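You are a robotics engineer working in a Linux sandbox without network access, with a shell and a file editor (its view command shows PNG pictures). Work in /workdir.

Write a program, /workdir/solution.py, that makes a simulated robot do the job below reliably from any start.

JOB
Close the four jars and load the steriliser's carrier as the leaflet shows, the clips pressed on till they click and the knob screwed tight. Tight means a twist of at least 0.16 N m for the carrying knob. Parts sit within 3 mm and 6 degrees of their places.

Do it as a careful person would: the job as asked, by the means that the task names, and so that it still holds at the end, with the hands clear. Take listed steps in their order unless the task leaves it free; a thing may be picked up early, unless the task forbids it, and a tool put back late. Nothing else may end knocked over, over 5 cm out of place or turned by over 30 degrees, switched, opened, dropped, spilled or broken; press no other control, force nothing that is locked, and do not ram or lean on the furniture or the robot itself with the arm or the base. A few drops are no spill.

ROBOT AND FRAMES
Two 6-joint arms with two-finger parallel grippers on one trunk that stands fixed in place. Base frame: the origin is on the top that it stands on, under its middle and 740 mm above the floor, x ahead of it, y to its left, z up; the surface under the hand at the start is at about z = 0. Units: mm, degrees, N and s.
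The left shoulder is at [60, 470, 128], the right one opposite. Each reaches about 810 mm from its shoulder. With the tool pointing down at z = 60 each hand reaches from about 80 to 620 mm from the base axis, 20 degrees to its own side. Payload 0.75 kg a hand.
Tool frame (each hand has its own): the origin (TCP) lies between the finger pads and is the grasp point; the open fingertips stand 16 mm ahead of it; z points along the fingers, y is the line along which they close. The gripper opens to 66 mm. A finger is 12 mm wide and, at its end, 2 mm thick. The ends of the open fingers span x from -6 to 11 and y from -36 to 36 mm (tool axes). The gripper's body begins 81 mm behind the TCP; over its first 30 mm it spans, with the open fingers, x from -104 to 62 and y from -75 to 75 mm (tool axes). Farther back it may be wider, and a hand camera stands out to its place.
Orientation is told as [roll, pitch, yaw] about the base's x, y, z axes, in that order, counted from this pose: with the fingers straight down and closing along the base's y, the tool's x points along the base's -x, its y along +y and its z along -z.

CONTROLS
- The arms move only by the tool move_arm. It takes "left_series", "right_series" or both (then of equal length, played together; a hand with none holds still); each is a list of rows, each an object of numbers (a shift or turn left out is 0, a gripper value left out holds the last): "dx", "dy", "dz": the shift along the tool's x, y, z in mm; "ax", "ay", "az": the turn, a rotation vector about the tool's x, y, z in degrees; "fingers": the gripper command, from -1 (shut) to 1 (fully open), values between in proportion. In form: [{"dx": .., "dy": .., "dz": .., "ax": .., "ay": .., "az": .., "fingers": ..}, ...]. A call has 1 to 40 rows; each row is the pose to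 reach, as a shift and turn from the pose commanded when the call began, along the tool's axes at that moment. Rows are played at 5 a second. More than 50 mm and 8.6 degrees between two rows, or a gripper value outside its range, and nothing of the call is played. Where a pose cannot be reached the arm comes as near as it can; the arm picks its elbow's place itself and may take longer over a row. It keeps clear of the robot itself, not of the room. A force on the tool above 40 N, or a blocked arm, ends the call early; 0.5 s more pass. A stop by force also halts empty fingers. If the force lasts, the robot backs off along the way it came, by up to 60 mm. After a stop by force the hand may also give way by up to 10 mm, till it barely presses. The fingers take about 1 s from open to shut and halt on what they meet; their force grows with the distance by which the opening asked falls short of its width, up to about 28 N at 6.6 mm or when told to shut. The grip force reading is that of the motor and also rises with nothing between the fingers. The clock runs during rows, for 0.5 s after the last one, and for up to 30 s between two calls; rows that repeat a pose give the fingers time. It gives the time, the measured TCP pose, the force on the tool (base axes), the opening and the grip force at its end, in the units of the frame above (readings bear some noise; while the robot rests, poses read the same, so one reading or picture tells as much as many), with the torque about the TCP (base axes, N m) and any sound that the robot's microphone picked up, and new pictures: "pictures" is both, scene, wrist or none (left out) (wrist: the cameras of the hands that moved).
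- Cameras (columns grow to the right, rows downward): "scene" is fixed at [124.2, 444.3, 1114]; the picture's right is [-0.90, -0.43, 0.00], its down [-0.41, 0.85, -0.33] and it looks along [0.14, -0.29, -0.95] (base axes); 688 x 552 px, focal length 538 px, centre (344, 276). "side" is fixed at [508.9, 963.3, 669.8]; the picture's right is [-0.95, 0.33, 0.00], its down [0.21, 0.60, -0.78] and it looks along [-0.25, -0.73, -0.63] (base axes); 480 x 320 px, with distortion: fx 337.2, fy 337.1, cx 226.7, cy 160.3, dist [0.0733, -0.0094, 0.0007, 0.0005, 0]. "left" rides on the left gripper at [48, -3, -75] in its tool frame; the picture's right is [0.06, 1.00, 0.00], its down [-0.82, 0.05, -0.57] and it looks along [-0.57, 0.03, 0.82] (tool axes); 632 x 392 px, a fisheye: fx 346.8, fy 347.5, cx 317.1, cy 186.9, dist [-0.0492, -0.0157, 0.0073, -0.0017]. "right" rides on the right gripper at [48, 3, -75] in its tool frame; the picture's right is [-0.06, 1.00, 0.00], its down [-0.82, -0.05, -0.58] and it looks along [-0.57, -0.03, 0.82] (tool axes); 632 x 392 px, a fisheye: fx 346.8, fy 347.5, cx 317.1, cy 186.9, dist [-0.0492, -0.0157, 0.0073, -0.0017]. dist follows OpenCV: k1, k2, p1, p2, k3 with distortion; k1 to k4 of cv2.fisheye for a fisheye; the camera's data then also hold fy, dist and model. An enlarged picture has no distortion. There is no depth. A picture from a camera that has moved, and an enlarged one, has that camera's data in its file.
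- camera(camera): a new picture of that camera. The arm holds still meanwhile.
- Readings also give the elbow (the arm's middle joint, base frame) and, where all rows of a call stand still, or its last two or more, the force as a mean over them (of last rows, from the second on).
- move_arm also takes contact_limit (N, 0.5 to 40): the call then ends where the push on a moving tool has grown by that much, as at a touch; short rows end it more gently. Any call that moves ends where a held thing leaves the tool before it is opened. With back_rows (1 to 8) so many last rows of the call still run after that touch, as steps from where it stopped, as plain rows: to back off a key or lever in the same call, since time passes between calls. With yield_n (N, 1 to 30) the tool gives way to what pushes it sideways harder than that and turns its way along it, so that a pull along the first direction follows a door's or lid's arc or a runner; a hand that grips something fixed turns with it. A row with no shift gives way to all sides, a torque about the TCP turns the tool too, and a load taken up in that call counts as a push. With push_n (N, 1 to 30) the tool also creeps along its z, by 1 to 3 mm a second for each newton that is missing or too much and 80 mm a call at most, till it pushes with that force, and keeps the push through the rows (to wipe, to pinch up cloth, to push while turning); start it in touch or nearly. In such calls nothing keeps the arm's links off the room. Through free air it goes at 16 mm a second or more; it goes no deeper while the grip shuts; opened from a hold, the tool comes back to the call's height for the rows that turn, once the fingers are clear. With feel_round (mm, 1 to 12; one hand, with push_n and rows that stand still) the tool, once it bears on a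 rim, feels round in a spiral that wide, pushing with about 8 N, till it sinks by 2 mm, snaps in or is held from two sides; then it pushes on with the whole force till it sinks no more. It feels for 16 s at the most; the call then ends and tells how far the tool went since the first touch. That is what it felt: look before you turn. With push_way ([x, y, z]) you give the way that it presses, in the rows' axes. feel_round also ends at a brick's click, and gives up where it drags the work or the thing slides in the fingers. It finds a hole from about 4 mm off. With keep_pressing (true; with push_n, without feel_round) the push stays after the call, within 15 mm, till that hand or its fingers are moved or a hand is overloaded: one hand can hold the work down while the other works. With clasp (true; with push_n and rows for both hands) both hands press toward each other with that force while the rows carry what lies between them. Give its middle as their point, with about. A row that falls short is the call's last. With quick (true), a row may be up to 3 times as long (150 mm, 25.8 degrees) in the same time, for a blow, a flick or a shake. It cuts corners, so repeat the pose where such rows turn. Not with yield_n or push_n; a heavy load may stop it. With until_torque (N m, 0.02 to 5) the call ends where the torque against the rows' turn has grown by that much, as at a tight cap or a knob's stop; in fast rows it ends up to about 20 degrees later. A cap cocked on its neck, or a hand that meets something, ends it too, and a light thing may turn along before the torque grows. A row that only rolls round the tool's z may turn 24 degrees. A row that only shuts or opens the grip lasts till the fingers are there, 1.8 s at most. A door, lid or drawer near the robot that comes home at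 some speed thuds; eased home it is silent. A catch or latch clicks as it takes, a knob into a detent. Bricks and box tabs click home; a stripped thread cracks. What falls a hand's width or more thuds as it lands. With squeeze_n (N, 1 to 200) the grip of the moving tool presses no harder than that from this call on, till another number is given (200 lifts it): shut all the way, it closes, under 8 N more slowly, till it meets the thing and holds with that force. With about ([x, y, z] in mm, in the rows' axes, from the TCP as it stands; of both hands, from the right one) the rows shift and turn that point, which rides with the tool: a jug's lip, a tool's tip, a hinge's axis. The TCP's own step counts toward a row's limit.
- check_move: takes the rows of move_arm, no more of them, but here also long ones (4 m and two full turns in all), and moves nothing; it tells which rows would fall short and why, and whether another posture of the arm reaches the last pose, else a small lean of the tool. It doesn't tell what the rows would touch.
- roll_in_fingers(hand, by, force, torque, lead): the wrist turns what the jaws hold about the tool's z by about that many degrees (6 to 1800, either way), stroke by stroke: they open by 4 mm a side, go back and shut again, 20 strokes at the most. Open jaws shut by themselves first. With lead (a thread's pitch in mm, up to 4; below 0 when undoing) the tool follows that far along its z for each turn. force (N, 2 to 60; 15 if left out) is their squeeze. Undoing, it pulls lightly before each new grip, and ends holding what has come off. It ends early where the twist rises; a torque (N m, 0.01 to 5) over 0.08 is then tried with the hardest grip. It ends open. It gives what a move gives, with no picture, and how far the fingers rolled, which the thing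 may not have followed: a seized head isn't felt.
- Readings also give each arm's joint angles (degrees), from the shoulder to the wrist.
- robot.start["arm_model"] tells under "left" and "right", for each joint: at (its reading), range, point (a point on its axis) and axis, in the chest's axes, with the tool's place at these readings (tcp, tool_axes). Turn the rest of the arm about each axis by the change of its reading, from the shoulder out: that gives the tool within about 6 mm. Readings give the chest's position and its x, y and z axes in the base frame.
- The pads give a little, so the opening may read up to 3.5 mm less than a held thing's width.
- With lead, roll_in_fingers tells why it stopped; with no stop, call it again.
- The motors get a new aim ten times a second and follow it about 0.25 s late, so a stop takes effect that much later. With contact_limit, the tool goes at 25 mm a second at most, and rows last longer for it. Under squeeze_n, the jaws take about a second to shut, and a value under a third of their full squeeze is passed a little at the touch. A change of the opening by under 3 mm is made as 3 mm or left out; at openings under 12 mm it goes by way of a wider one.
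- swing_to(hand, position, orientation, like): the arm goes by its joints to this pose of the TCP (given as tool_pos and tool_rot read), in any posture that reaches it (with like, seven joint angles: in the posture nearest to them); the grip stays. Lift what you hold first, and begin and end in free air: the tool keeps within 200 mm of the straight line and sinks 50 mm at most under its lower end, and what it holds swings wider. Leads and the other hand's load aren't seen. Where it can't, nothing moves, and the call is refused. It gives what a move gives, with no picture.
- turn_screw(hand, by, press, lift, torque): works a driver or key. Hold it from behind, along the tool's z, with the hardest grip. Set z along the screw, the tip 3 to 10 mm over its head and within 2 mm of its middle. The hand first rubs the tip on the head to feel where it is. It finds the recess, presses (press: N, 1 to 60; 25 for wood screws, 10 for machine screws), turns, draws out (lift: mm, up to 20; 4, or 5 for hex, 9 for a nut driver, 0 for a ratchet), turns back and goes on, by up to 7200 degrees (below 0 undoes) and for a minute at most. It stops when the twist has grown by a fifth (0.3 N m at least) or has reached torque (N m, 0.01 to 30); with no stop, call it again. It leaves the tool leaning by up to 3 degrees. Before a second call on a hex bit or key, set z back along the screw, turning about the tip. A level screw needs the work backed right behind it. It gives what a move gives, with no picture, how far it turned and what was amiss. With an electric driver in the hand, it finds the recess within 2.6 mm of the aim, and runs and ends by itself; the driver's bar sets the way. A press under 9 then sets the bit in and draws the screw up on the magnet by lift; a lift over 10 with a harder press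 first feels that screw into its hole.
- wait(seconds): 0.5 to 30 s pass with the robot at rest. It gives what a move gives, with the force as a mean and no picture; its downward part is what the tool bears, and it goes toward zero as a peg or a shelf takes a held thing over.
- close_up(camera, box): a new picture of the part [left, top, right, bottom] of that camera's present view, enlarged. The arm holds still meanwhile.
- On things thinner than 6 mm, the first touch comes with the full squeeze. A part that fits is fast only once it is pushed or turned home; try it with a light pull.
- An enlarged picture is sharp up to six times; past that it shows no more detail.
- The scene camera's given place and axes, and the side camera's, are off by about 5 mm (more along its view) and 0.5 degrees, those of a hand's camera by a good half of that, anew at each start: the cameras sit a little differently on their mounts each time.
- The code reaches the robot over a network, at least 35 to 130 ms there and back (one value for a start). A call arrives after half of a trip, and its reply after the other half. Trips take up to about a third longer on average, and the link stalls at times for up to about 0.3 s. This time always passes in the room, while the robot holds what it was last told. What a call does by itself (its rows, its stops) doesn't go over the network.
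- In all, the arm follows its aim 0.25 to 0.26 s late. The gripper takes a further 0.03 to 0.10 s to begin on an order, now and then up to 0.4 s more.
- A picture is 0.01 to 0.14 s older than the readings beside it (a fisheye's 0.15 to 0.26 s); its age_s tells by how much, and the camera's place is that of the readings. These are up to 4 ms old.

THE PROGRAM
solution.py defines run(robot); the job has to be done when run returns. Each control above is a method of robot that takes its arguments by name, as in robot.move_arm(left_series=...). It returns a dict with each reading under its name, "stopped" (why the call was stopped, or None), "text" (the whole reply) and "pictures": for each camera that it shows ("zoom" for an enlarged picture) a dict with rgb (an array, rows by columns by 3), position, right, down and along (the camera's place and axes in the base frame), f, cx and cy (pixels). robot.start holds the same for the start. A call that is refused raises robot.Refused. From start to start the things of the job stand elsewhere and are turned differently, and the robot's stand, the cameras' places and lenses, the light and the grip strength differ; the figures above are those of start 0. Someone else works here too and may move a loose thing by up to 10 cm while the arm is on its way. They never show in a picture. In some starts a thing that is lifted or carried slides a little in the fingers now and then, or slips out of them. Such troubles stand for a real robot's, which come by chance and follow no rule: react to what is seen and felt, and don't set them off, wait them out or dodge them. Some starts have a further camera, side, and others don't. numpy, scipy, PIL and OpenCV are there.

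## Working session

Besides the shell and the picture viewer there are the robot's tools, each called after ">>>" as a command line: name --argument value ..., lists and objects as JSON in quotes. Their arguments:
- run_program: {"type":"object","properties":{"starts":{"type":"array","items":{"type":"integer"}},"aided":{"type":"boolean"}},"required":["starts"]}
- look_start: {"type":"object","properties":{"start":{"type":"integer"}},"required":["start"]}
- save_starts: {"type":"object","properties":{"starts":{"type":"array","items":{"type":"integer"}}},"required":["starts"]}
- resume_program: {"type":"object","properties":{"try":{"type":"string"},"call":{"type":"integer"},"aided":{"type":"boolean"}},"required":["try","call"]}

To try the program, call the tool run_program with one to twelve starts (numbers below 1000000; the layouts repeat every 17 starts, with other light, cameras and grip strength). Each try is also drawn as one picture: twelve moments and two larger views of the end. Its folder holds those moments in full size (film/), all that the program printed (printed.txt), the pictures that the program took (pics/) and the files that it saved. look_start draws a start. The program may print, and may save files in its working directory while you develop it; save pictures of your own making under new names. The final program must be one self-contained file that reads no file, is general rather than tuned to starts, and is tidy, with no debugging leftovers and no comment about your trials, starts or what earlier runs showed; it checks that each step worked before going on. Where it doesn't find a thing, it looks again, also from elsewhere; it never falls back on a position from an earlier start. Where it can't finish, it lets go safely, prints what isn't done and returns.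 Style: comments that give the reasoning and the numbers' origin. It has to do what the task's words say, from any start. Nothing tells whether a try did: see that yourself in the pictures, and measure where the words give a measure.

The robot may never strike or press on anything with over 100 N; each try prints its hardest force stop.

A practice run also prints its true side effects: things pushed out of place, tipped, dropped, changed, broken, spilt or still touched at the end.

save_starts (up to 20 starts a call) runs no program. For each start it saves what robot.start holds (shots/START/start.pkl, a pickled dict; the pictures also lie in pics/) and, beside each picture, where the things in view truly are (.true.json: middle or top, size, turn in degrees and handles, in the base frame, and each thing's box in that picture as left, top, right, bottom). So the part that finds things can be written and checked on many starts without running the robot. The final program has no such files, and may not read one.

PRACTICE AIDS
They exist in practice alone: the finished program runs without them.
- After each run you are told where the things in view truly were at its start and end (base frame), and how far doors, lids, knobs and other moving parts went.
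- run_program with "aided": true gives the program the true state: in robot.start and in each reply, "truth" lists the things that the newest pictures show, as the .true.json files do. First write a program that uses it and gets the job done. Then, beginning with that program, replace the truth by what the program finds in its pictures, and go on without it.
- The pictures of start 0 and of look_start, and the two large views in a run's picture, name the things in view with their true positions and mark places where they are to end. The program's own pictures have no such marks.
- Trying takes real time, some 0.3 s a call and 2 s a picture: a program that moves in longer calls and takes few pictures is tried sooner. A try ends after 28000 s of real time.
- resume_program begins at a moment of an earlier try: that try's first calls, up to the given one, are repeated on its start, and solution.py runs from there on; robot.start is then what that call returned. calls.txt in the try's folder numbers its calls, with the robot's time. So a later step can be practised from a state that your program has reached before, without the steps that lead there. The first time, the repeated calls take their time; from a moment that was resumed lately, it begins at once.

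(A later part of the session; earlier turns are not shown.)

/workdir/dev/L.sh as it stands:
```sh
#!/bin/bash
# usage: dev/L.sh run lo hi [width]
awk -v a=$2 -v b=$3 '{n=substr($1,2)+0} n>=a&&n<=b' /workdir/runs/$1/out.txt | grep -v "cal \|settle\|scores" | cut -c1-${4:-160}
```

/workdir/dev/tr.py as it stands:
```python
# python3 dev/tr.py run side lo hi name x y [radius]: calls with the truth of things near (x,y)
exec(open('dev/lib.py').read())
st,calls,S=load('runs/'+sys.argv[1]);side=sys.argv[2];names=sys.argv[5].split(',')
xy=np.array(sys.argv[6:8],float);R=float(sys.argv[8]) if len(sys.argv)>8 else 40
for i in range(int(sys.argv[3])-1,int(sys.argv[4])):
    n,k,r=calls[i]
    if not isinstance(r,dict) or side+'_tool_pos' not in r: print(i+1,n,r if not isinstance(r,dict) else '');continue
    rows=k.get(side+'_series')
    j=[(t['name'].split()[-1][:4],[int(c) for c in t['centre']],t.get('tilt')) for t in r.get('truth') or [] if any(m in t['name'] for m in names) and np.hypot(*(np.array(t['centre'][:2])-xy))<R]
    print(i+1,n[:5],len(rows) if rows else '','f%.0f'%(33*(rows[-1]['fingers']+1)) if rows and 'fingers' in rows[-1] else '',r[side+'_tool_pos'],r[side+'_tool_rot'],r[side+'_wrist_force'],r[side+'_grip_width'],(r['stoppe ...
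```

View /workdir/runs/052_start316/film.png

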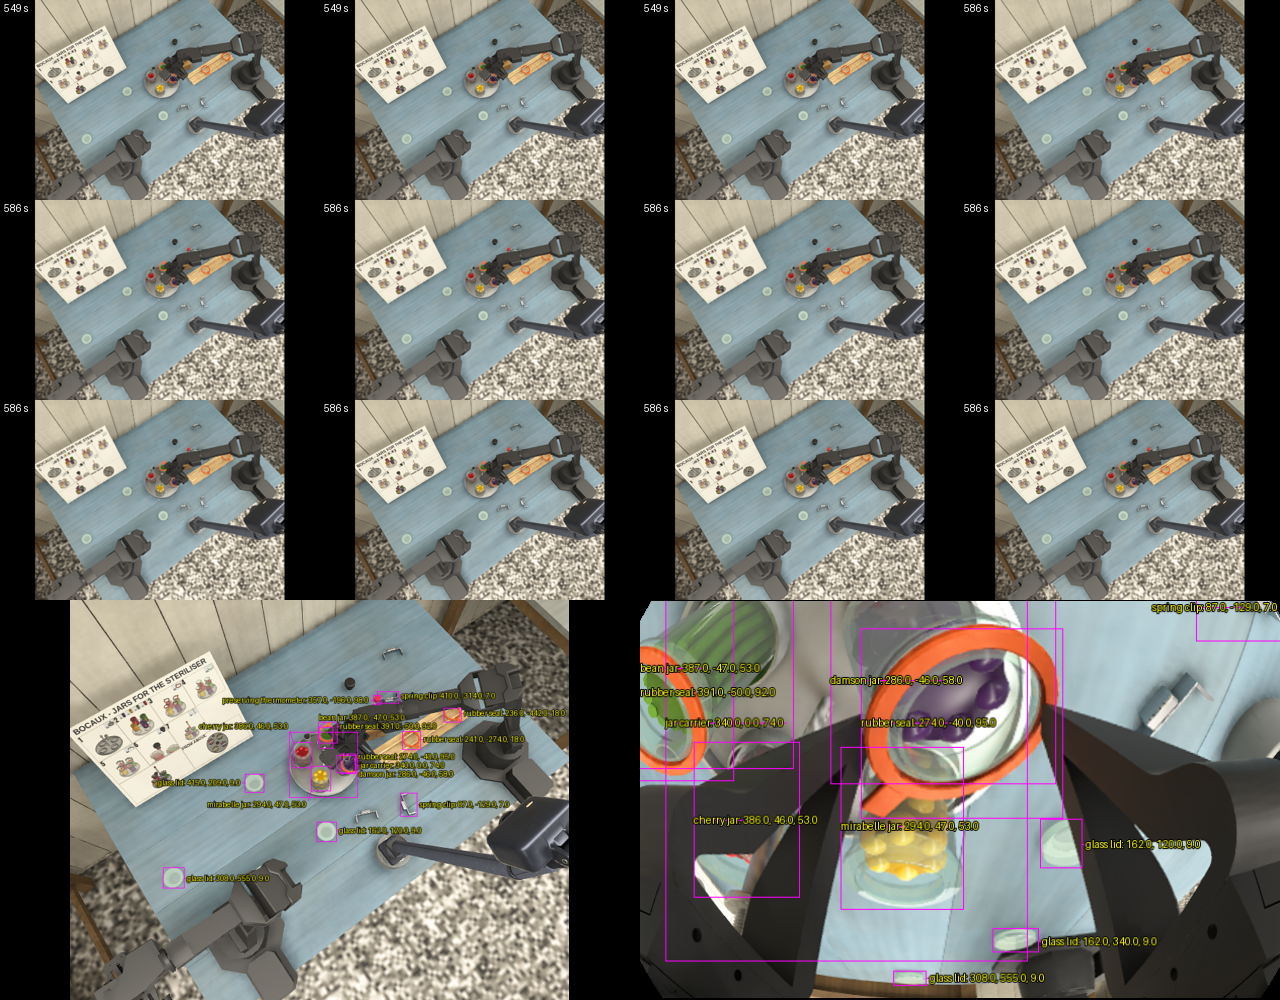

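```bash
cd /workdir && grep -n TROUBLE runs/050_start308/out.txt | cut -c1-200; dev/L.sh 050_start308 380 830 170 | grep -vE "found seal \[\]|look_around|settle|  in [08]|scores|  lift" | head -120
```

```text
16:[52] TROUBLE the left arm is held up ['  File "solution.py", line 501, in follow', '    ~~~~~~~~~~^^^^^^^^^^^^^^^^^^^^^^^^^^^^^^^^^^^^^^^^^', '    raise Trouble(f"the {self.side} arm is held up")']
223:[322] TROUBLE the seal is not where it was ['  File "solution.py", line 2186, in look_at', '           ~~~~~~~~~~~~^^^^^^^^^^^^^^^^^^^^^^^^^^^^^', '    raise Lost(thing)']
308:[483] TROUBLE the damson jar is not where it was ['  File "solution.py", line 2186, in look_at', '           ~~~~~~~~~~~~^^^^^^^^^^^^^^^^^^^^^^^^^^^^^', '    raise Lost(thing)']
352:[578] TROUBLE the damson jar is not where it was ['  File "solution.py", line 2186, in look_at', '           ~~~~~~~~~~~~^^^^^^^^^^^^^^^^^^^^^^^^^^^^^', '    raise Lost(thing)']
397:[673] TROUBLE the damson jar is not where it was ['  File "solution.py", line 2186, in look_at', '           ~~~~~~~~~~~~^^^^^^^^^^^^^^^^^^^^^^^^^^^^^', '    raise Lost(thing)']
[383]   found seal ['[ 296. -491.   17.] 0.70/0.88']
[383]   found seal ['[ 296. -491.   17.] 0.70/0.88']
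[386]   found seal ['[ 294. -486.    1.] 0.62/0.81', '[ 301. -400.    1.] 0.37/0.59']
[386]   found seal ['[ 294. -486.    1.] 0.62/0.81', '[ 301. -400.    1.] 0.37/0.59']
[398]   found seal ['[ 295. -239.   17.] 0.39/0.83']
[398]   found seal ['[ 295. -239.   17.] 0.39/0.83']
[445]   found seal ['[ 294. -241.    1.] 0.57/0.78']
[445]   found seal ['[ 294. -241.    1.] 0.57/0.78']
[462]   found seal ['[ 297. -492.   17.] 0.68/0.85', '[ 296. -408.   17.] 0.64/0.80']
[462]   found seal ['[ 297. -492.   17.] 0.68/0.85', '[ 296. -408.   17.] 0.64/0.80']
[462] plan [('right', 55, 0, [303.0, -73.0])] 1.74
[466] measure seal moved [-0.18  0.07 -0.51 -0.54 -0.11  0.13] score 0.94 seen 0.89
[471] measure seal moved [ 0.12  0.22  0.51  0.03 -0.11 -0.12] score 0.97 seen 0.78
[474] gripped 5.2 32.9 skew [0. 0.]
[477] in hand seal [-1.96 -0.43 -0.42 -0.14 -0.24  0.65] score 0.97 seen 0.65 open 5.2 slide [ 0.03 -0.44  0.78 -0.14 -0.15  0.65]
[481] measure damson jar moved [ 2.22  0.93  0.22  0.01 -0.02  0.2 ] score 0.05 seen 0.77
[483] measure damson jar moved [-7.31 -7.17 -0.31 -0.06  0.   -0.09] score 0.23 seen 0.65
[483] TROUBLE the damson jar is not where it was ['  File "solution.py", line 2186, in look_at', '           ~~~~~~~~~~~~^^^^^^^^^^^^^^^^^^^^^^^^^^^^^', '    raise Lost(t
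[498] carrier now [-0.09  0.13  0.    0.    0.    0.01] 0.7993845743343518
[498] plan [('right', 0, 0, [393.0, -90.0])] 1.7
[504] measure seal moved [ 2.11  0.45  0.04 -0.04  0.43  0.67] score 0.94 seen 1.00
[510] measure seal moved [-0.21  0.38 -0.17  0.01 -0.11  0.21] score 0.97 seen 0.67
[513] gripped 8.9 33.4 skew [0. 0.]
[516] in hand seal [ 0.09 -0.58 -0.23  0.04  0.4  -0.42] score 0.97 seen 0.47 open 8.9 slide [-0.39 -0.31 -0.79  0.04  0.22 -0.42]
[521] measure bean jar moved [ 0.09 -0.82 -0.84  0.43  0.39 -1.2 ] score 0.77 seen 0.80
[524] in hand seal [ 0.02  0.3  -0.01 -0.03  0.14  0.25] score 0.97 seen 0.47 open 8.9 slide [-0.38 -0.17 -0.71  0.    0.37 -0.17]
[527]   down -1.5 [0.09 0.8  2.64] [0.2, 2.1, 7.6] None None
[532] measure seal moved [ 0.44 -0.7  -0.08  2.89  0.41  0.34] score 0.91 seen 0.98
[532] LET GO seal [1.   0.59 1.72] 0.43018934089855065 3.2663744712288447
[532]    truth rubber seal [385.0, -95.0, 93.0] -55.0 4 [89.0, 98.0]
[545] measure seal moved [-0.68  0.68  0.02 -1.63 -0.35  0.46] score 0.97 seen 1.00
[550]   press [0.72 0.19 0.78] [5.2, 5.9, 11.7] None None
[551]   press [ 0.63 -0.    0.48] [5.6, 6.4, 19.8] None None
[552]   press [ 0.32 -0.09  0.49] [-5.5, -4.9, 23.1] None None
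[556] measure seal moved [-0.06 -0.04 -0.89 -1.18  0.11 -0.11] score 0.96 seen 1.00
[556] PRESSED [0.05 0.33 0.85] 0.3106523697233001 0.4535481582440341
[556]    truth rubber seal [385.0, -94.0, 92.0] -55.0 0 [90.0, 94.0]
[556] PLACED seal [0.05 0.33 0.85] 0.3106523697233001 0.4535481582440341 t 1077.0
[556]    truth rubber seal [385.0, -94.0, 92.0] -55.0 0 [90.0, 94.0]
[556] plan [('right', 0, 0, [303.0, -73.0])] 1.45
[561] measure seal moved [-5.5   0.   -0.07  0.29 -0.21  0.71] score 0.96 seen 0.98
[566] measure seal moved [ 0.35 -0.09  0.38  0.   -0.04  0.1 ] score 0.97 seen 0.66
[569] gripped 8.9 32.7 skew [0. 0.]
[572] in hand seal [ 0.39 -0.45 -0.54  0.07  0.58 -0.39] score 0.99 seen 0.46 open 8.9 slide [ 0.5  -0.21 -1.67  0.07  0.59 -0.39]
[576] measure damson jar moved [-3.4  -2.24 -0.35  0.01  0.03 -0.01] score 0.13 seen 0.68
[578] measure damson jar moved [-8.95 -9.09  0.07 -0.01 -0.01  0.  ] score 0.17 seen 0.62
[578] TROUBLE the damson jar is not where it was ['  File "solution.py", line 2186, in look_at', '           ~~~~~~~~~~~~^^^^^^^^^^^^^^^^^^^^^^^^^^^^^', '    raise Lost(t
[593] carrier now [ 0.    0.    0.    0.    0.   -0.01] 0.7717644137748773
[593] plan [('right', 80, 0, [318.0, 21.0])] 1.72
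[599] measure seal moved [ 2.95  0.47 -0.4   0.14  0.55  0.68] score 0.94 seen 0.97
[604] measure seal moved [ 0.04  0.04  0.26  0.01 -0.14  0.  ] score 0.95 seen 0.78
[607] gripped 4.4 33.2 skew [0. 0.]
[610] in hand seal [-2.84  0.3  -0.35  0.11 -0.58 -2.77] score 0.93 seen 0.62 open 4.4 slide [ 0.84  0.28  0.91  0.13 -0.06 -2.77]
[614] measure mirabelle jar moved [-0.08  0.64 -1.78 -0.48  0.37  1.78] score 0.72 seen 0.79
[617] in hand seal [-0.04 -0.05  0.1  -0.07 -0.35 -0.05] score 0.96 seen 0.62 open 4.4 slide [ 0.86  0.23  0.98  0.07 -0.41 -2.82]
[624]   down 6.5 [ 0.41 -0.14  7.11] [8.6, 19.8, 2.8] None None
[629] measure seal moved [-0.29  0.12 -0.92 -2.5  -1.7   0.39] score 0.96 seen 0.85
[629] LET GO seal [-0.17  0.84  2.08] 0.2525141569344669 2.8716152290293606
[629]    truth rubber seal [310.0, 17.0, 94.0] -56.0 4 [90.0, 98.0]
[640] measure seal moved [-0.13 -0.19 -0.06 -0.27  0.1  -0.43] score 0.97 seen 1.00
[645]   press [ 1.64 -0.36  1.7 ] [2.4, 7.3, 13.6] None None
[646]   press [ 1.43 -0.67  1.5 ] [-0.7, -0.8, 17.5] None None
[647]   press [ 1.64 -0.87  0.5 ] [0.4, 1.1, 29.5] None None
[651] measure seal moved [ 0.71 -1.46 -1.13  2.49  1.66  0.34] score 0.91 seen 1.00
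[651] PRESSED [1.53 0.4  0.89] -0.07280778410361677 0.13462952348734855
[651]    truth rubber seal [310.0, 16.0, 92.0] -56.0 0 [90.0, 94.0]
[651] PLACED seal [1.53 0.4  0.89] -0.07280778410361677 0.13462952348734855 t 1239.2
[651]    truth rubber seal [310.0, 16.0, 92.0] -56.0 0 [90.0, 94.0]
[651] plan [('right', 0, 0, [303.0, -73.0])] 1.46
[656] measure seal moved [ 5.02  2.42 -0.11 -0.12  0.24  0.75] score 0.91 seen 1.00
[661] measure seal moved [-0.06 -0.28  0.56  0.04 -0.06  0.04] score 0.98 seen 0.66
[664] gripped 8.9 33.5 skew [0. 0.]
[667] in hand seal [ 0.12  0.29 -0.68  0.1   0.64  0.22] score 0.99 seen 0.48 open 8.9 slide [-0.35  0.16 -1.48  0.1   0.94  0.22]
[671] measure damson jar moved [-3.04  0.16 -0.11 -0.01 -0.04  0.69] score 0.24 seen 1.00
[673] measure damson jar moved [-3.06  0.05 -0.2  -0.   -0.01  0.75] score 0.24 seen 1.00
[673] TROUBLE the damson jar is not where it was ['  File "solution.py", line 2186, in look_at', '           ~~~~~~~~~~~~^^^^^^^^^^^^^^^^^^^^^^^^^^^^^', '    raise Lost(t
[688] carrier now [-0.  0.  0.  0.  0.  0.] 0.7691095398415967
[694]   found damson jar []
[700] EXAMINE damson jar [302.24 -72.45  51.31] {0, 12} [] score 0.28 [279.48 -70.81  42.05   1.18  89.76  -1.33] 89.76545697745682
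[700]    truth damson jar [306.0, -72.0, 49.0] -77.0 69 [-3.0, 101.0]
[700] EXAMINE damson jar [302.24 -72.45  51.31] {0, 12} [14, 30] score 0.62 [283.37 -72.66  27.52 -29.78  57.22 -51.66] 62.04529544521409
[700]    truth damson jar [306.0, -72.0, 49.0] -77.0 69 [-3.0, 101.0]
[700] plan [('right', 14, 60, [510.0, -400.0]), ('right', 0, 0, [302.0, -72.0])] 3.57
[704] measure damson jar moved [ 2.34  7.03  0.65 -0.19  2.52 -5.11] score 0.52 seen 1.00
[709] measure damson jar moved [-1.33 -2.27  0.38  0.   -0.14  1.29] score 0.55 seen 0.88
[712] gripped 48.8 32.1 skew [0. 0.]
[715] in hand damson jar [ 1.76  0.63 -6.86 -0.51  1.61  1.  ] score 0.84 seen 0.51 open 48.8 slide [ 6.64 -0.16 -4.   -0.52  2.18  1.  ]
[719] in hand damson jar [ 0.21  0.01 -0.44 -0.12  0.3   0.17] score 0.84 seen 0.55 open 48.8 slide [ 6.77 -0.29 -4.25 -0.63  2.48  1.17]
[722]   down -1.5 [ 0.41 -0.19  2.36] [-2.9, 0.5, 6.7] None None
[724] plan [('right', 0, 0, [302.0, -72.0])] 1.06
[729] measure damson jar moved [-0.41 -0.66  2.45  0.13  1.62 -0.37] score 0.73 seen 1.00
[734] measure damson jar moved [ 0.48  0.38  0.09  0.47 -0.4  -1.33] score 0.75 seen 1.00
[737] gripped 56.2 32.3 skew [0. 0.]
[740] in hand damson jar [-0.09  0.38 -0.31  0.02 -0.33 -0.69] score 0.68 seen 0.75 open 56.2 slide [ 0.24  0.39 -1.31  0.01 -0.72 -0.69]
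[743] measure carrier moved [ 0.36  0.36  0.04  0.01 -0.02 -0.01] score 0.84 seen 0.45
[746] in hand damson jar [-0.38  0.12 -0.55  0.24 -0.31  0.04] score 0.71 seen 0.76 open 56.2 slide [ 0.24  0.8  -1.85  0.25 -1.03 -0.65]
[753]   down 7.8 [-0.24  0.32  8.06] [1.2, 2.3, 2.0] None None
[754]   down -1.5 [0.36 2.44 3.35] [2.2, 5.8, 13.5] None None
[759] measure damson jar moved [ 4.33 -4.42 -1.67 -0.25  0.15  0.01] score 0.20 seen 1.00
[761] measure damson jar moved [ 0.53 -1.75 -1.15 -1.42 -0.23 -1.36] score 0.73 seen 1.00
[761] LET GO damson jar [-0.86  0.73  1.85] -1.4994536211698062 0.8639844901404234
[761]    truth damson jar [292.0, -71.0, 53.0] 67.0 0 [12.0, 93.0]
[761] PLACED damson jar [-0.86  0.73  1.85] -1.4994536211698062 0.8639844901404234 t 1424.3
[761]    truth damson jar [292.0, -71.0, 53.0] 67.0 0 [12.0, 93.0]
[761] plan [('right', 0, 0, [303.0, -70.0])] 1.48
[765] measure seal moved [ 0.14  0.67  0.08  0.12 -0.37 -0.21] score 0.95 seen 1.00
[770] measure seal moved [0.23 0.29 0.4  0.   0.   0.02] score 0.98 seen 0.67
[773] gripped 8.9 33.1 skew [0. 0.]
[776] in hand seal [ 0.33 -0.89 -0.72  0.12  0.66 -0.78] score 0.99 seen 0.47 open 8.9 slide [ 0.08 -0.4  -1.53  0.12  0.52 -0.78]
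[780] measure damson jar moved [ 0.3  -1.07 -1.08 -0.25 -0.06 -0.07] score 0.70 seen 1.00
[783] in hand seal [-0.01  0.28  0.12 -0.05 -0.1   0.23] score 0.80 seen 0.47 open 8.9 slide [ 0.07 -0.26 -1.47  0.07  0.42 -0.55]
[786]   down -1.5 [0.97 0.96 3.98] [3.6, 6.3, 13.5] None None
[791] TAB 146 0.6937316978180907 0.633975579382518
[791] measure seal moved [-1.57 -0.8   1.26 -0.58  0.97 -0.36] score 0.69 seen 0.98
[791] LET GO seal [-0.28  0.78  4.16] -0.42154637563467645 0.8638577464394385
[791]    truth rubber seal [295.0, -68.0, 95.0] 34.0 0 [94.0, 97.0]
[798]   press [0.54 1.09 4.32] [0.3, 1.9, 16.1] None None
[799]   press [0.48 0.42 4.03] [0.7, 1.8, 24.7] None None
[800]   press [0.39 0.35 4.04] [-0.8, -1.1, 33.3] None None
[804] measure seal moved [-0.65 -1.29  0.42 -0.03 -0.35 -0.37] score 0.73 seen 0.99
```

```bash
cd /workdir && sed -n 215,398p src/h_bench.py
```

```text
            box = [int(v) for v in (left, top, min(width, left + width // 3 + 1), top + height // 3)]
            tile = View(self.robot.close_up(camera="scene", box=box)["pictures"]["zoom"])
            # Each close-up has its own exposure, which would leave edges at the seams.
            gain = whole["rgb"][box[1]:box[3], box[0]:box[2]].mean() / tile.rgb.mean()
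            zoom = 3 * self.scene.focal[0] / tile.focal[0]
            cv2.warpAffine((tile.rgb * gain).clip(0, 255).astype(np.uint8),
                           np.column_stack([zoom * np.eye(2), centre - zoom * tile.centre]),
                           canvas.shape[1::-1], canvas, cv2.INTER_LINEAR, cv2.BORDER_TRANSPARENT)
        view = View(dict(whole, rgb=canvas, f=3 * self.scene.focal[0], fy=3 * self.scene.focal[1], cx=centre[0], cy=centre[1]))
        SAVE.setdefault('overviews',[]).append(pack(self.without_robot(view.at(self.scene.pose))))  # DEV
        return self.without_robot(view.at(self.scene.pose))

    def measure_carrier(self, rough):
        """The empty carrier's exact pose. Since it stands level, it also shows the scene camera's error."""
        view = self.close_up(rough.points)
        fit = locate(CARRIER_SHAPE, view, [nudge(rough.pose, [0, 0, z, 0, 0, yaw])
                                           for z in (0, -8, 8) for yaw in (0, -2, 2)], [8, 8, 10, 0.7, 0.7, 5], 4, 0.8)
        # Only the tube tells one quarter turn from another.
        fit = max((Fit(CARRIER_SHAPE, [view], fit.pose @ turn("z", quarter), [2, 2, 5, 0.5, 0.5, 2])
                   for quarter in (0, 90, 180, 270)), key=lambda fit: fit.score)
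        log('scene carrier',to_six(fit.pose),fit.score)  # DEV
        if fit.score < 0.7:
            raise Trouble("the carrier is not clearly seen")
        self.scene.pose = levelled(fit.pose) @ inverse(fit.pose) @ self.scene.pose
        return Thing(CARRIER, levelled(fit.pose))

    # ----- finding everything

    def missing(self):
        return [kind for kind in KINDS if len(self.all(kind)) < kind.count]

    def add_from(self, view, least=0.0):
        """Take up the missing things that the view shows by at least this margin, and tell where else they may be."""
        hints = []
        for kind in self.missing():
            found = search(kind, view, self.things)[:kind.count - len(self.all(kind))]
            log('  found',kind.name,['%s %.2f/%.2f'%(t.middle.round(),t.cue,t.score) for t,_ in found])  # DEV
            sure = [thing for thing, margin in found if margin >= least]
            self.things += sure
            self.glimpsed.update(sure)
            hints += [thing.middle for thing, margin in found if margin < least]
        # Until the tall things have been found, they may stand anywhere.
        self.unsafe = [] if self.all(THERMOMETER) and self.all(LEAFLET) else [ANYWHERE]
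        return hints

    def postures_over(self, spot, distances, slants):
        """The nearer arm that can look at the spot, and its postures for that, the steepest first."""
        for arm in sorted(self.arms, key=lambda arm: length(SHOULDERS[arm.side][:3, 3] - spot)):
            postures = viewpoints(arm, spot, distances, slants, self.blocks())
            if len(postures):
                self.use(arm)
                steepness = unit(arm.camera(postures)[:, :3, 3] - spot)[:, 2] - np.abs(postures[:, 5]) / 2000
                return arm, postures[np.argsort(-steepness)]
        return None, []

    def picture_from(self, arm, posture, points=None):
        self.go_by_joints(arm, posture)
        if arm.opening < FULL_OPENING - 3:      # shut fingers hide the middle of the view
            arm.set_fingers(FULL_OPENING)
        return arm.picture(points)

    def views_of(self, spots):
        """A wide picture from a hand's camera of each spot that an arm gets over."""
        for spot in spots:
            arm, postures = self.postures_over(spot, [330, 400], [0, 15, 30])
            if arm:
                log('look_around',spot,[k.name for k in self.missing()])  # DEV
                yield self.picture_from(arm, postures[0])

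    @staticmethod
    def spots_left(view):
        """Spots all over the table; first those of which this view shows the least."""
        spots = grid([120, 330, 540], np.arange(-600, 601, 200), [0])
        blind = ndimage.uniform_filter(1.0 - plan_view(view, 0)[1], 100)
        return spots[np.argsort(-blind[np.searchsorted(PLAN_X, spots[:, 0]), np.searchsorted(PLAN_Y, spots[:, 1])])]

    def set_up(self):
        """Find the things and calibrate both arms."""
        self.unsafe = [ANYWHERE]
        self.clear_view()
        view = self.overview()
        rough = search(CARRIER, view, [])
        if not rough:
            raise Trouble("the carrier is not seen")
        self.things = [self.measure_carrier(rough[0][0])]
        view = view.at(self.scene.pose)
        view.layers = {}
        self.table = off_table(view)
        spots = [*self.add_from(view, 0.05), *self.spots_left(view)]
        log('missing',[k.name for k in self.missing()])  # DEV
        for arm in self.arms:
            self.use(arm)
            Calibration(arm, self.carrier.pose).run(self.blocks())
        for view in self.views_of(itertools.takewhile(lambda _: self.missing(), spots)):
            SAVE.setdefault('looks',[]).append(pack(view))  # DEV
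            self.add_from(view)
        self.unsafe = []
        snap(self);[log(t.kind.name,to_six(t.pose)) for t in self.things]  # DEV

    # ----- finding a thing again

    def two_views(self, thing):
        """Close pictures of a thing's place, from above and from about 30 degrees aside."""
        spot, reach = thing.middle * [1, 1, 0] + 15 * UP, np.ptp(thing.kind.points, axis=0).max() / 2 + 20
        arm, postures = self.postures_over(spot, np.array([170, 230, 300]) + 0.7 * reach, [12, 30, 45, 55])
        if not arm:
            return []
        eyes, square, pillars = arm.camera(postures)[:, :3, 3], grid([-1, 0, 1], [-1, 0, 1], [0]), self.pillars(thing)
        hidden = np.array([1 - unobstructed(spot + 15 * square, eye, pillars).mean() for eye in eyes])
        sights, first = unit(eyes - spot), np.argmin(hidden + np.linspace(0, 1, len(eyes)))
        aside = np.argmin(travel(postures - postures[first]) / 60 + 8 * np.abs(sights @ sights[first] - 0.85) + 6 * hidden)
        outline = np.vstack([spot + reach * square, thing.points])
        return [self.picture_from(arm, posture, outline) for posture in postures[[first, aside]]]

    def examine(self, thing):
        """Tell whether the thing lies here, and find how: after a fall it may lean or be overturned.

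        One picture allows many poses, so a second one has to bear the pose out.
        """
        views, shape, best = self.two_views(thing), thing.kind.shape, (0, thing.pose)
        levels = {0, *(6 * round(part[-1] / 6) for other in self.things for part in other.blocks()
                       if part[-1] < 130 and beside(*thing.middle[:2], part) < 10)}
        shifts = grid(np.arange(-24, 25, 3), np.arange(-24, 25, 3), [0])
        for tips, tilt in (([], 2), ([14, 30], 12)):
            if not views or best[0] > thing.kind.enough[2] + 0.2:
                break
            for start in scan(shape, views[0], ways_to_lie(thing, levels, tips), shifts, 3, 10, ()):
                middle = Thing(thing.kind, start).middle
                first = Fit(shape, views[:1], start, about(middle, start, [6, 6, 8, tilt, tilt, 10]),
                            widths=np.geomspace(3, 0.3, 8) * views[0].scale(start))
                second = locate(shape, views[1], [first.pose], about(middle, first.pose, [2, 2, 3, 2, 2, 2]), 4, 1,
                                views[1].pose[:3, :3], keep=1, centred=True)
                score = min(first.judged().score, second.judged().score) * (min(first.seen, second.seen) > 0.4)
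                best = max(best, (score, second.pose), key=lambda pair: pair[0])
            log('EXAMINE',thing.kind.name,thing.middle,levels,tips,'score %.2f'%best[0],to_six(best[1]),lean(best[1]));[show(v,shape,best[1]) for v in views];truth(thing.kind.name,thing.middle)  # DEV
        thing.pose = best[1]
        return best[0] > thing.kind.enough[2]

    def sightings(self, kind, lost):
        """Where a missing thing may lie: close to where it was lost, or else anywhere on the table."""
        others = [thing for thing in self.things if thing.kind is not kind]
        outside = [thing for thing in others if length((thing.pose - self.carrier.pose)[:2, 3]) > 107]

        def in_view(view, hidden, doubt):
            SAVE.setdefault('finds',[]).append((kind.name,pack(view),[(t.kind.name,t.pose) for t in self.things]))  # DEV
            found = search(kind, view, hidden, fallen=True)
            log('  found',kind.name,['%s %.2f/%.2f'%(t.middle.round(),t.cue,t.score) for t,_ in found])  # DEV
            return [thing for thing, margin in found
                    if margin > -doubt and not any(thing.near(known, 25) for known in self.all(kind))][:2]

        # It may also have fallen into the carrier, but the glints there pass for much, so that comes last.
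        close = list(self.views_of([lost.middle * [1, 1, 0]] if lost else []))
        for view in close:
            yield from in_view(view, others, 0.3)
        if lost:
            yield Thing(kind, lost.pose)
        self.clear_view()
        overview = self.overview()
        spots = self.spots_left(overview)
        yield from in_view(overview, others, 0.2)
        for view in [*close, overview]:
            yield from in_view(view, outside, 0.3)
        for view in self.views_of(spots):
            yield from in_view(view, others, 0.2)
            yield from in_view(view, outside, 0.05)

    def find(self, kind, lost=None):
        """Search till one more thing of this kind is found, or there is nowhere left to look."""
        # It may have been moved by 10 cm, and stand in the way there.
        self.unsafe = [block(*lost.middle[:2], np.ptp(kind.points[:, 2]) + 6, 130)] if lost else []
        # What has been lost at one place again and again is likely a shadow or a glint.
        ruled_out = [thing for thing in self.lost if thing.kind is kind
                     and sum(other.kind is kind and other.near(thing, 10) for other in self.lost) > 3]
        try:
            for thing in self.sightings(kind, lost):
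                if not any(length((thing.middle - other.middle)[:2]) < 12 for other in ruled_out):
                    ruled_out.append(copy.copy(thing))
                    if self.examine(thing) and not any(thing.near(known, 8) for known in self.all(kind)):
                        self.things.append(thing)
                        return
        finally:
            self.unsafe = []
```

```bash
cd /workdir && dev/L.sh 050_start308 30 75 170 | head -30; dev/L.sh 050_start308 262 335 170 | grep -vE "found seal \[\]|look_around|settle|  in [08]|scores|  lift" | head -50; python3 dev/tr.py 050_start308 right 300 321 seal,jar 290 -73 45
```

```text
[51] SURPRISE [-6.5   1.34  0.38 -1.45 -1.84  0.29] [-75.07  24.1   87.24  68.8   57.   117.31]
[52] TROUBLE the left arm is held up ['  File "solution.py", line 501, in follow', '    ~~~~~~~~~~^^^^^^^^^^^^^^^^^^^^^^^^^^^^^^^^^^^^^^^^^', '    raise Trouble(f"the {se
[69] scene carrier [ 356.25  -34.32    0.1    -0.01   -0.   -100.73] 0.9041993368435906
[69]   found leaflet ['[689. 260. 130.] 0.34/0.98']
[69]   found stand ['[ 520. -225.   23.] 0.79/0.79']
[69]   found seal ['[ 296. -491.   17.] 0.76/0.90', '[ 296. -407.   17.] 0.77/0.88', '[ 295. -323.   17.] 0.76/0.88', '[ 294. -239.   17.] 0.75/0.87']
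[69]   found rack ['[ 301. -366.    2.] 0.16/0.95']
[69]   found cherry jar ['[414. 212.  39.] 0.69/0.71']
[69]   found bean jar ['[216.  -8.  39.] 0.71/0.67']
[69]   found mirabelle jar ['[411. 390.  39.] 0.76/0.69']
[69]   found damson jar ['[278. 240.  39.] 0.52/0.71']
[69]   found lid ['[219. 425.   9.] 0.80/0.86', '[183. 247.   9.] 0.80/0.83', '[538. 276.   9.] 0.69/0.86', '[342. 116.   9.] 0.83/0.75']
[69]   found knob ['[ 444. -526.   17.] 0.93/0.85']
[69]   found thermometer ['[ 520. -225.   98.] 0.97/0.94']
[69]   found clip ['[ 395. -325.    7.] 0.31/0.75', '[ 679. -150.    7.] 0.34/0.74', '[598. -45.   7.] 0.35/0.73', '[ 183. -163.    7.] 0.33/0.69']
[69] missing []
[263]   down 7.8 [-0.88 -0.1   7.  ] [0.6, -2.4, 0.5] None None
[264]   down -1.5 [ 0.08 -1.13  0.53] [0.5, -3.3, 6.4] None None
[269] measure damson jar moved [ 0.33 -0.49  0.1  -0.3  -0.07 -0.01] score 0.89 seen 1.00
[269] LET GO damson jar [1.5  0.69 0.79] -0.09097692872123275 0.43389893130409424
[269]    truth damson jar [291.0, -73.0, 53.0] -79.0 0 [12.0, 93.0]
[269] PLACED damson jar [1.5  0.69 0.79] -0.09097692872123275 0.43389893130409424 t 473.4
[269]    truth damson jar [291.0, -73.0, 53.0] -79.0 0 [12.0, 93.0]
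[269] plan [('right', 0, 0, [302.0, -73.0])] 1.44
[278] measure seal moved [ 0.32 -0.08 -0.09  0.07  0.44  0.08] score 0.94 seen 0.96
[284] measure seal moved [-0.37  0.15 -0.08  0.02 -0.12  0.13] score 0.98 seen 0.66
[289] gripped 8.9 33.3 skew [0. 0.]
[292] in hand seal [-0.14 -0.45 -0.13  0.03  0.24 -0.4 ] score 0.98 seen 0.46 open 8.9 slide [ 0.76 -0.2  -1.66  0.03  0.57 -0.4 ]
[296] measure damson jar moved [ 0.46  0.21 -0.99  0.11  0.19  0.16] score 0.92 seen 0.77
[299] in hand seal [ 0.01  0.14  0.06 -0.02  0.07  0.11] score 0.97 seen 0.47 open 8.9 slide [ 0.77 -0.13 -1.56  0.01  0.64 -0.29]
[304]   down -1.5 [0.53 0.49 1.45] [3.4, 4.0, 10.5] None None
[309] measure seal moved [ 0.32  0.22  0.42 -0.73  1.71  0.01] score 0.97 seen 0.99
[309] LET GO seal [ 1.23 -0.16  0.89] 0.15738399073993037 1.44489842318149
[309]    truth rubber seal [296.0, -70.0, 92.0] 34.0 1 [90.0, 95.0]
[314]   press [0.23 0.42 0.93] [2.8, 3.2, 12.3] None None
[315]   press [0.2  0.29 0.85] [-1.4, -1.7, 17.6] None None
[316]   press [ 11.24 -13.2  -19.59] [5.8, -6.9, 10.4] None None
[320] measure seal moved [ 3.59 -2.61 -0.14 -0.1  -0.01 -0.91] score 0.11 seen 0.97
[322] measure seal moved [12.56  1.23  1.97  0.17  0.28  4.06] score 0.16 seen 0.95
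[322] TROUBLE the seal is not where it was ['  File "solution.py", line 2186, in look_at', '           ~~~~~~~~~~~~^^^^^^^^^^^^^^^^^^^^^^^^^^^^^', '    raise Lost(thing)'
[332] EXAMINE seal [307.12 -72.45  91.49] {0, 90, 12} [] score 0.08 [295.35 -69.02  14.13   0.27  -0.11 -22.76] 0.2920375310341395
[332]    truth rubber seal [344.0, -70.0, 60.0] 76.0 69 [21.0, 99.0]
[332] EXAMINE seal [307.12 -72.45  91.49] {0, 90, 12} [14, 30] score 0.08 [295.35 -69.02  14.13   0.27  -0.11 -22.76] 0.2920375310341395
[332]    truth rubber seal [344.0, -70.0, 60.0] 76.0 69 [21.0, 99.0]
300 swing   [324.9, -49.9, 118.5] [-2.4, -1.9, 33.2] [7.0, 9.7, -1.4] 8.9   [('seal', [295, -69, 106], 1), ('jar', [291, -73, 53], 0)]
301 swing   [327.1, -51.5, 110.5] [-1.8, -1.2, 32.1] [1.3, 1.7, 4.0] 8.9   [('seal', [296, -70, 98], 0), ('jar', [291, -73, 53], 0)]
302 swing   [325.3, -50.1, 119.2] [-2.5, -1.8, 33.3] [0.3, 0.7, -6.2] 8.9   [('seal', [295, -69, 106], 1), ('jar', [291, -73, 53], 0)]
303 swing   [326.3, -50.9, 110.1] [-1.9, -1.6, 32.6] [1.9, 1.1, 4.1] 8.9   [('seal', [296, -70, 98], 0), ('jar', [291, -73, 53], 0)]
304 swing   [326.5, -50.7, 104.4] [-1.8, -1.8, 32.6] [3.4, 4.0, 10.5] 8.9   [('seal', [296, -70, 92], 1), ('jar', [291, -73, 53], 0)]
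305 move_ 3 f23 [326.6, -50.5, 104.4] [-1.7, -1.8, 32.6] [-0.1, 1.5, -0.9] 22.9   [('seal', [296, -70, 92], 1), ('jar', [291, -73, 53], 0)]
306 move_ 4  [325.9, -52.0, 134.7] [-1.6, -2.1, 32.4] [0.0, -0.7, -5.4] 22.9   [('seal', [296, -70, 92], 1), ('jar', [291, -73, 53], 0)]
307 move_ 3  [292.0, -73.4, 191.3] [-1.9, -1.6, 32.4] [6.8, 11.2, 2.2] 22.9   [('seal', [296, -70, 92], 1), ('jar', [291, -73, 53], 0)]
308 wait   [291.9, -73.6, 191.4] [-1.9, -1.6, 32.4] [6.9, 9.9, 2.0] 22.9   [('seal', [296, -70, 92], 1), ('jar', [291, -73, 53], 0)]
309 close_up 
310 move_ 3 f50 [291.4, -74.5, 191.9] [-2.0, -1.4, 32.0] [2.0, 5.8, 0.2] 50.0   [('seal', [296, -70, 92], 1), ('jar', [291, -73, 53], 0)]
311 move_ 15  [295.2, -70.2, 125.6] [-1.2, 1.4, 104.8] [1.4, 3.2, 3.4] 50.0   [('seal', [296, -70, 92], 1), ('jar', [291, -73, 53], 0)]
312 swing   [293.4, -70.0, 125.6] [-1.8, 2.0, 104.8] [5.3, 10.7, 0.6] 50.0   [('seal', [296, -70, 92], 1), ('jar', [291, -73, 53], 0)]
313 swing   [293.9, -70.2, 118.3] [-1.6, 1.4, 105.4] [1.3, 1.4, 3.8] 50.0   [('seal', [296, -70, 92], 1), ('jar', [291, -73, 53], 0)]
314 swing   [294.0, -69.6, 110.5] [-1.6, 1.3, 105.5] [2.8, 3.2, 12.3] 50.0   [('seal', [296, -69, 92], 0), ('jar', [291, -72, 53], 0)]
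315 swing   [294.0, -69.8, 110.4] [-1.5, 1.1, 105.4] [-1.4, -1.7, 17.6] 50.0   [('seal', [296, -69, 92], 0), ('jar', [291, -72, 53], 0)]
316 swing   [305.3, -82.5, 89.9] [-0.2, 3.4, 103.5] [5.8, -6.9, 10.4] 50.3   [('seal', [334, -75, 78], 50), ('jar', [301, -74, 55], 50)]
317 move_ 8  [294.3, -71.0, 129.5] [-1.2, 1.5, 105.0] [1.3, 0.4, -5.4] 50.0   [('jar', [306, -72, 49], 69)]
318 move_ 15  [293.5, -74.7, 133.1] [-2.1, -1.5, 32.8] [5.4, 12.1, 1.1] 50.0   [('jar', [306, -72, 49], 69)]
319 wait   [293.4, -74.8, 133.2] [-2.1, -1.5, 32.7] [5.7, 9.0, 0.8] 50.0   [('jar', [306, -72, 49], 69)]
320 close_up 
321 wait   [293.3, -74.8, 133.3] [-2.1, -1.6, 32.7] [4.6, 9.4, 0.6] 50.0   [('jar', [306, -72, 49], 69)]
```

```bash
cd /workdir && python3 dev/tr.py 050_start308 left 17 54 carrier 380 -40 100 | cut -c1-190; sed -n 1,135p src/h_bench.py
```

```text
17 close_up 
18 close_up 
19 close_up 
20 close_up 
21 close_up 
22 close_up 
23 move_ 15  [87.2, 634.6, 274.4] [0.0, 0.5, 80.6] [0.4, 2.3, 0.5] 65.9   [('carr', [395, -51, 74], 0)]
24 move_ 14  [226.9, 470.0, 273.9] [0.1, 0.3, 0.1] [-2.0, 0.4, -2.7] 65.9   [('carr', [395, -51, 74], 0)]
25 move_ 13  [354.9, 239.3, 245.8] [-29.4, 32.2, 56.7] [-2.4, 2.0, -0.6] 65.9   [('carr', [395, -51, 74], 0)]
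26 move_ 13  [396.8, 111.5, 207.8] [38.5, 48.9, 156.5] [-2.1, 2.8, 1.3] 65.9   [('carr', [395, -51, 74], 0)]
27 wait   [396.9, 111.4, 207.8] [38.5, 48.9, 156.5] [-3.0, 2.9, 1.4] 65.9   [('carr', [395, -51, 74], 0)]
28 close_up 
29 move_ 18  [279.0, 38.8, 209.9] [-43.0, 15.8, 41.5] [1.9, -4.3, -3.1] 65.9   [('carr', [342, -29, 74], 0)]
30 wait   [279.0, 38.7, 210.4] [-43.1, 15.8, 41.5] [1.3, -3.2, -1.8] 65.9   [('carr', [342, -29, 74], 0)]
31 close_up 
32 move_ 13  [448.8, 22.7, 179.6] [-4.3, 48.9, 54.6] [-13.8, 8.9, -2.5] 65.9   [('carr', [342, -29, 74], 0)]
33 wait   [448.9, 22.7, 179.6] [-4.4, 48.9, 54.6] [-14.6, 8.4, -2.4] 65.9   [('carr', [342, -29, 74], 0)]
34 close_up 
35 move_ 4  [490.7, 96.6, 202.8] [-6.5, 63.7, 53.1] [-6.2, 2.3, 0.9] 65.9   [('carr', [342, -29, 74], 0)]
36 wait   [490.5, 96.4, 202.7] [-6.5, 63.7, 53.1] [-6.2, 2.1, -0.4] 65.9   [('carr', [342, -29, 74], 0)]
37 close_up 
38 move_ 17  [332.7, 93.5, 206.2] [-43.8, 44.7, 46.5] [7.5, -5.1, -0.7] 65.9   [('carr', [342, -29, 74], 0)]
39 wait   [332.6, 93.5, 206.2] [-43.7, 44.7, 46.5] [7.0, -5.6, -0.4] 65.9   [('carr', [342, -29, 74], 0)]
40 close_up 
41 move_ 14  [256.6, 33.2, 181.6] [-27.2, -2.9, -20.3] [-4.3, 6.8, -2.1] 65.9   [('carr', [342, -29, 74], 0)]
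42 move_ 13  [272.8, 13.4, 221.1] [27.4, -4.4, -73.7] [-2.2, 12.3, -4.0] 65.9   [('carr', [342, -29, 74], 0)]
43 wait   [272.8, 13.4, 221.1] [27.4, -4.4, -73.7] [-1.7, 9.9, -3.0] 65.9   [('carr', [342, -29, 74], 0)]
44 close_up 
45 move_ 20  [286.6, -50.8, 149.9] [-7.7, 63.9, 171.6] [0.1, -1.4, 3.0] 65.9   [('carr', [342, -29, 74], 0)]
46 wait   [286.5, -50.8, 149.6] [-7.8, 63.9, 171.5] [0.4, -1.0, 2.4] 65.9   [('carr', [342, -29, 74], 0)]
47 close_up 
48 move_ 16  [396.2, 94.3, 219.0] [27.0, -4.1, -133.9] [7.5, -8.0, 2.1] 65.9   [('carr', [341, -28, 74], 0)]
49 wait   [396.1, 94.4, 219.1] [27.0, -4.1, -133.9] [6.9, -6.9, 0.9] 65.9   [('carr', [341, -28, 74], 0)]
50 close_up 
51 move_ 21  [349.1, -7.3, 172.2] [-46.5, 45.7, 112.2] [5.2, 14.8, 16.8] 62.5   [('carr', [346, -37, 79], 4)]
52 swing   [351.8, -4.7, 172.3] [-46.8, 45.6, 112.5] [1.6, -2.0, 0.2] 65.9   [('carr', [345, -34, 74], 0)]
53 move_ 14  [262.5, 156.0, 246.6] [23.1, 27.5, -133.8] [2.3, -7.7, 1.6] 65.9   [('carr', [345, -34, 74], 0)]
54 move_ 13  [104.1, 307.2, 275.9] [-0.1, 0.2, -74.8] [1.3, -5.1, 2.5] 65.9   [('carr', [345, -34, 74], 0)]
# ---------------------------------------------------------------------------------------------
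# What stands where, and where the arms truly are
# ---------------------------------------------------------------------------------------------

OPEN_HAND = hand_balls(FULL_OPENING)
FOLDED = [-35, 112, 0, 103, 0]      # shoulder to wrist, with the fingertips 260 mm above the table
FAR_WALL = block(1000, 0, 2000, 0, (150, 2000))
ANYWHERE = block(400, 0, 195, 0, (300, 700))    # the table, as high as the thermometer


def levelled(pose):
    """The pose set upright on the table."""
    return shift(*pose[:2, 3]) @ turn("z", bearing(pose[:3, 0]))


def viewpoints(arm, point, distances, slants, blocks):
    """The postures from which the hand camera sees the point, just beyond the fingertips."""
    around, slant, roll, distance = grid(np.arange(0, 360, 30), slants, np.arange(0, 360, 45), distances).T
    cameras = (shift(*point) @ turn("z", around) @ turn("y", slant) @ turn("z", roll)
               @ shift(0, 0, distance) @ turn("x", 169))
    postures = arm.solve(cameras @ inverse(arm.mount))
    postures = postures[arm.allows(postures) & (np.abs(postures[:, 3]) < 70) & (postures[:, 4] > 25)]
    return postures[arm_clearance(arm, postures, OPEN_HAND, blocks) > 30]


class Calibration:
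    """Finds an arm's errors from hand pictures of its own fingers and of the empty carrier."""

    VIEWS = 9
    MODEL_ERROR = [0.25, 0.25, 0.25, 0.05, 0.05, 0.05]  # what the chain leaves unexplained

    def __init__(self, arm, carrier):
        self.arm, self.carrier = arm, carrier
        self.doubt = np.diag(arm.SPREAD)    # its columns are the ways in which the errors may be off
        self.fingers = None

    @staticmethod
    def sighting(view, fit, floor):
        """A fit as the camera sees it, and the matrix that turns a miss into standard deviations."""
        axes = np.kron(np.eye(2), view.pose[:3, :3])
        covariance = np.linalg.inv(axes.T @ fit.weight @ axes + 1e-4 * np.eye(6)) + np.diag(np.square(floor))
        return inverse(view.pose) @ fit.pose, np.linalg.cholesky(np.linalg.inv(covariance)).T

    def best_postures(self, blocks):
        """Pick, one by one, the views that tell the most about the errors."""
        arm = self.arm
        postures = viewpoints(arm, self.carrier[:3, 3] + [0, 0, 30], [260, 330], [10, 25, 40], blocks)
        seen = [inverse(arm.camera(postures, arm.errors + 0.01 * way)) @ self.carrier for way in (0, *self.doubt)]
        slopes = np.stack([gap(pose, seen[0]) / 0.01 / self.MODEL_ERROR for pose in seen[1:]], -1)
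        gains, known, chosen = np.swapaxes(slopes, 1, 2) @ slopes, np.eye(24), []
        for _ in range(self.VIEWS):
            chosen.append(np.argmax(np.linalg.slogdet(known + gains)[1]))
            known = known + gains[chosen[-1]]
            gains[chosen[-1]] = 0
        return sorted(postures[chosen], key=lambda joints: joints[5])

    def see_fingers(self, views):
        arm = self.arm
        views = [view.at(arm.mount) for view in views]
        for view in views:
            view.hidden = np.zeros_like(view.hidden)
        fit = Fit(finger_shape(FULL_OPENING), views, np.eye(4), about(arm.mount[:3, 3], np.eye(4), arm.SPREAD[arm.MOUNT]),
                  widths=(25, 18, 12, 8, 6, 4, 3, 2, 1.5, 1.5))
        if fit.score < 0.6:
            raise Trouble(f"the {arm.side} camera does not make out its fingers")
        self.fingers = self.sighting(views[0], fit, [0.1] * 6)

    def see_carrier(self, joints, view):
        """The carrier as this view shows it, searched for wherever the errors may yet put it."""
        view = view.at(self.arm.camera(joints))
        errors = self.arm.errors + np.random.default_rng(0).normal(size=(80, 24)) @ self.doubt.T
        guesses = view.pose @ inverse(self.arm.camera(joints, errors)) @ self.carrier
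        loose, across = [20, 20, 20, 3, 3, 3], view.pose[:3, :3]
        fit = locate(CARRIER_SHAPE, view, guesses, loose, 12, 3, across)
        closer = [nudge(fit.pose, [*(depth * across[:, 2]), 0, 0, 0]) for depth in (0, -3, 3, -6, 6)]
        fit = locate(CARRIER_SHAPE, view, closer, loose, 4, 1, across, keep=2)
        log('cal',self.arm.side,round(fit.score,2),round(fit.seen,2))  # DEV
        return [(joints, *self.sighting(view, fit, self.MODEL_ERROR))] if fit.score > 0.74 else []

    def solve(self, sightings):
        """Fit the errors to the sightings, and tell how many of these agree with the result."""
        arm = self.arm
        joints, seen, scales = map(np.array, zip(*sightings))

        def misses(amounts):
            errors = arm.USUAL + arm.SPREAD * amounts
            carrier = scales @ gap(inverse(arm.camera(joints, errors)) @ self.carrier, seen)[..., None]
            fingers = self.fingers[1] @ gap(inverse(nudge(arm.mount, errors[arm.MOUNT])), self.fingers[0])
            return np.concatenate([carrier.ravel(), fingers, amounts])

        result = optimize.least_squares(misses, (arm.errors - arm.USUAL) / arm.SPREAD, loss="soft_l1", f_scale=2)
        arm.errors = arm.USUAL + arm.SPREAD * result.x
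        self.doubt = arm.SPREAD[:, None] * np.linalg.cholesky(np.linalg.inv(result.jac.T @ result.jac))
        log('cal miss',length(result.fun[:-30].reshape(-1, 6)))  # DEV
        return np.sum(length(result.fun[:-30].reshape(-1, 6)) < 8)

    def run(self, blocks):
        arm, shots, sightings = self.arm, [], []
        outline = apply(self.carrier, np.vstack([grid([-88, 88], [-88, 88], [0]), [0, 0, STUD_TOP]]))
        for posture in self.best_postures(blocks):
            arm.go(route(arm, posture, OPEN_HAND, blocks))
            shots.append((arm.joints, arm.picture(outline, 35)))
        self.see_fingers([arm.lens] + [view for _, view in shots[::2]])
        for shot in shots:
            sightings += self.see_carrier(*shot)
            if sightings:
                self.solve(sightings)
        # The first views were searched with little to go by, so all are looked at once more.
        sightings = [sighting for shot in shots for sighting in self.see_carrier(*shot)]
        if len(sightings) < 7 or self.solve(sightings) < 7:
            raise Trouble(f"the {arm.side} camera's views of the carrier do not agree")


class Bench:
    """The arms, the scene camera and all that is known about the things on the table."""

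    def __init__(self, robot):
        self.robot = robot
        self.arms = [Arm(robot, "left"), Arm(robot, "right")]
        self.scene = View(robot.start["pictures"]["scene"])
        self.things = []
        self.parked = set()
        self.glimpsed = set()   # things that only one picture has shown so far
        self.lost = []          # things that were not where they were thought to be
        self.unsafe = []        # blocks that cover where a missing thing may stand
        self.table = None       # what off_table() tells

    def all(self, *kinds):
        return [thing for thing in self.things if thing.kind in kinds]

    @property
    def carrier(self):
        return self.all(CARRIER)[0]

    def blocks(self, *leave_out):
```

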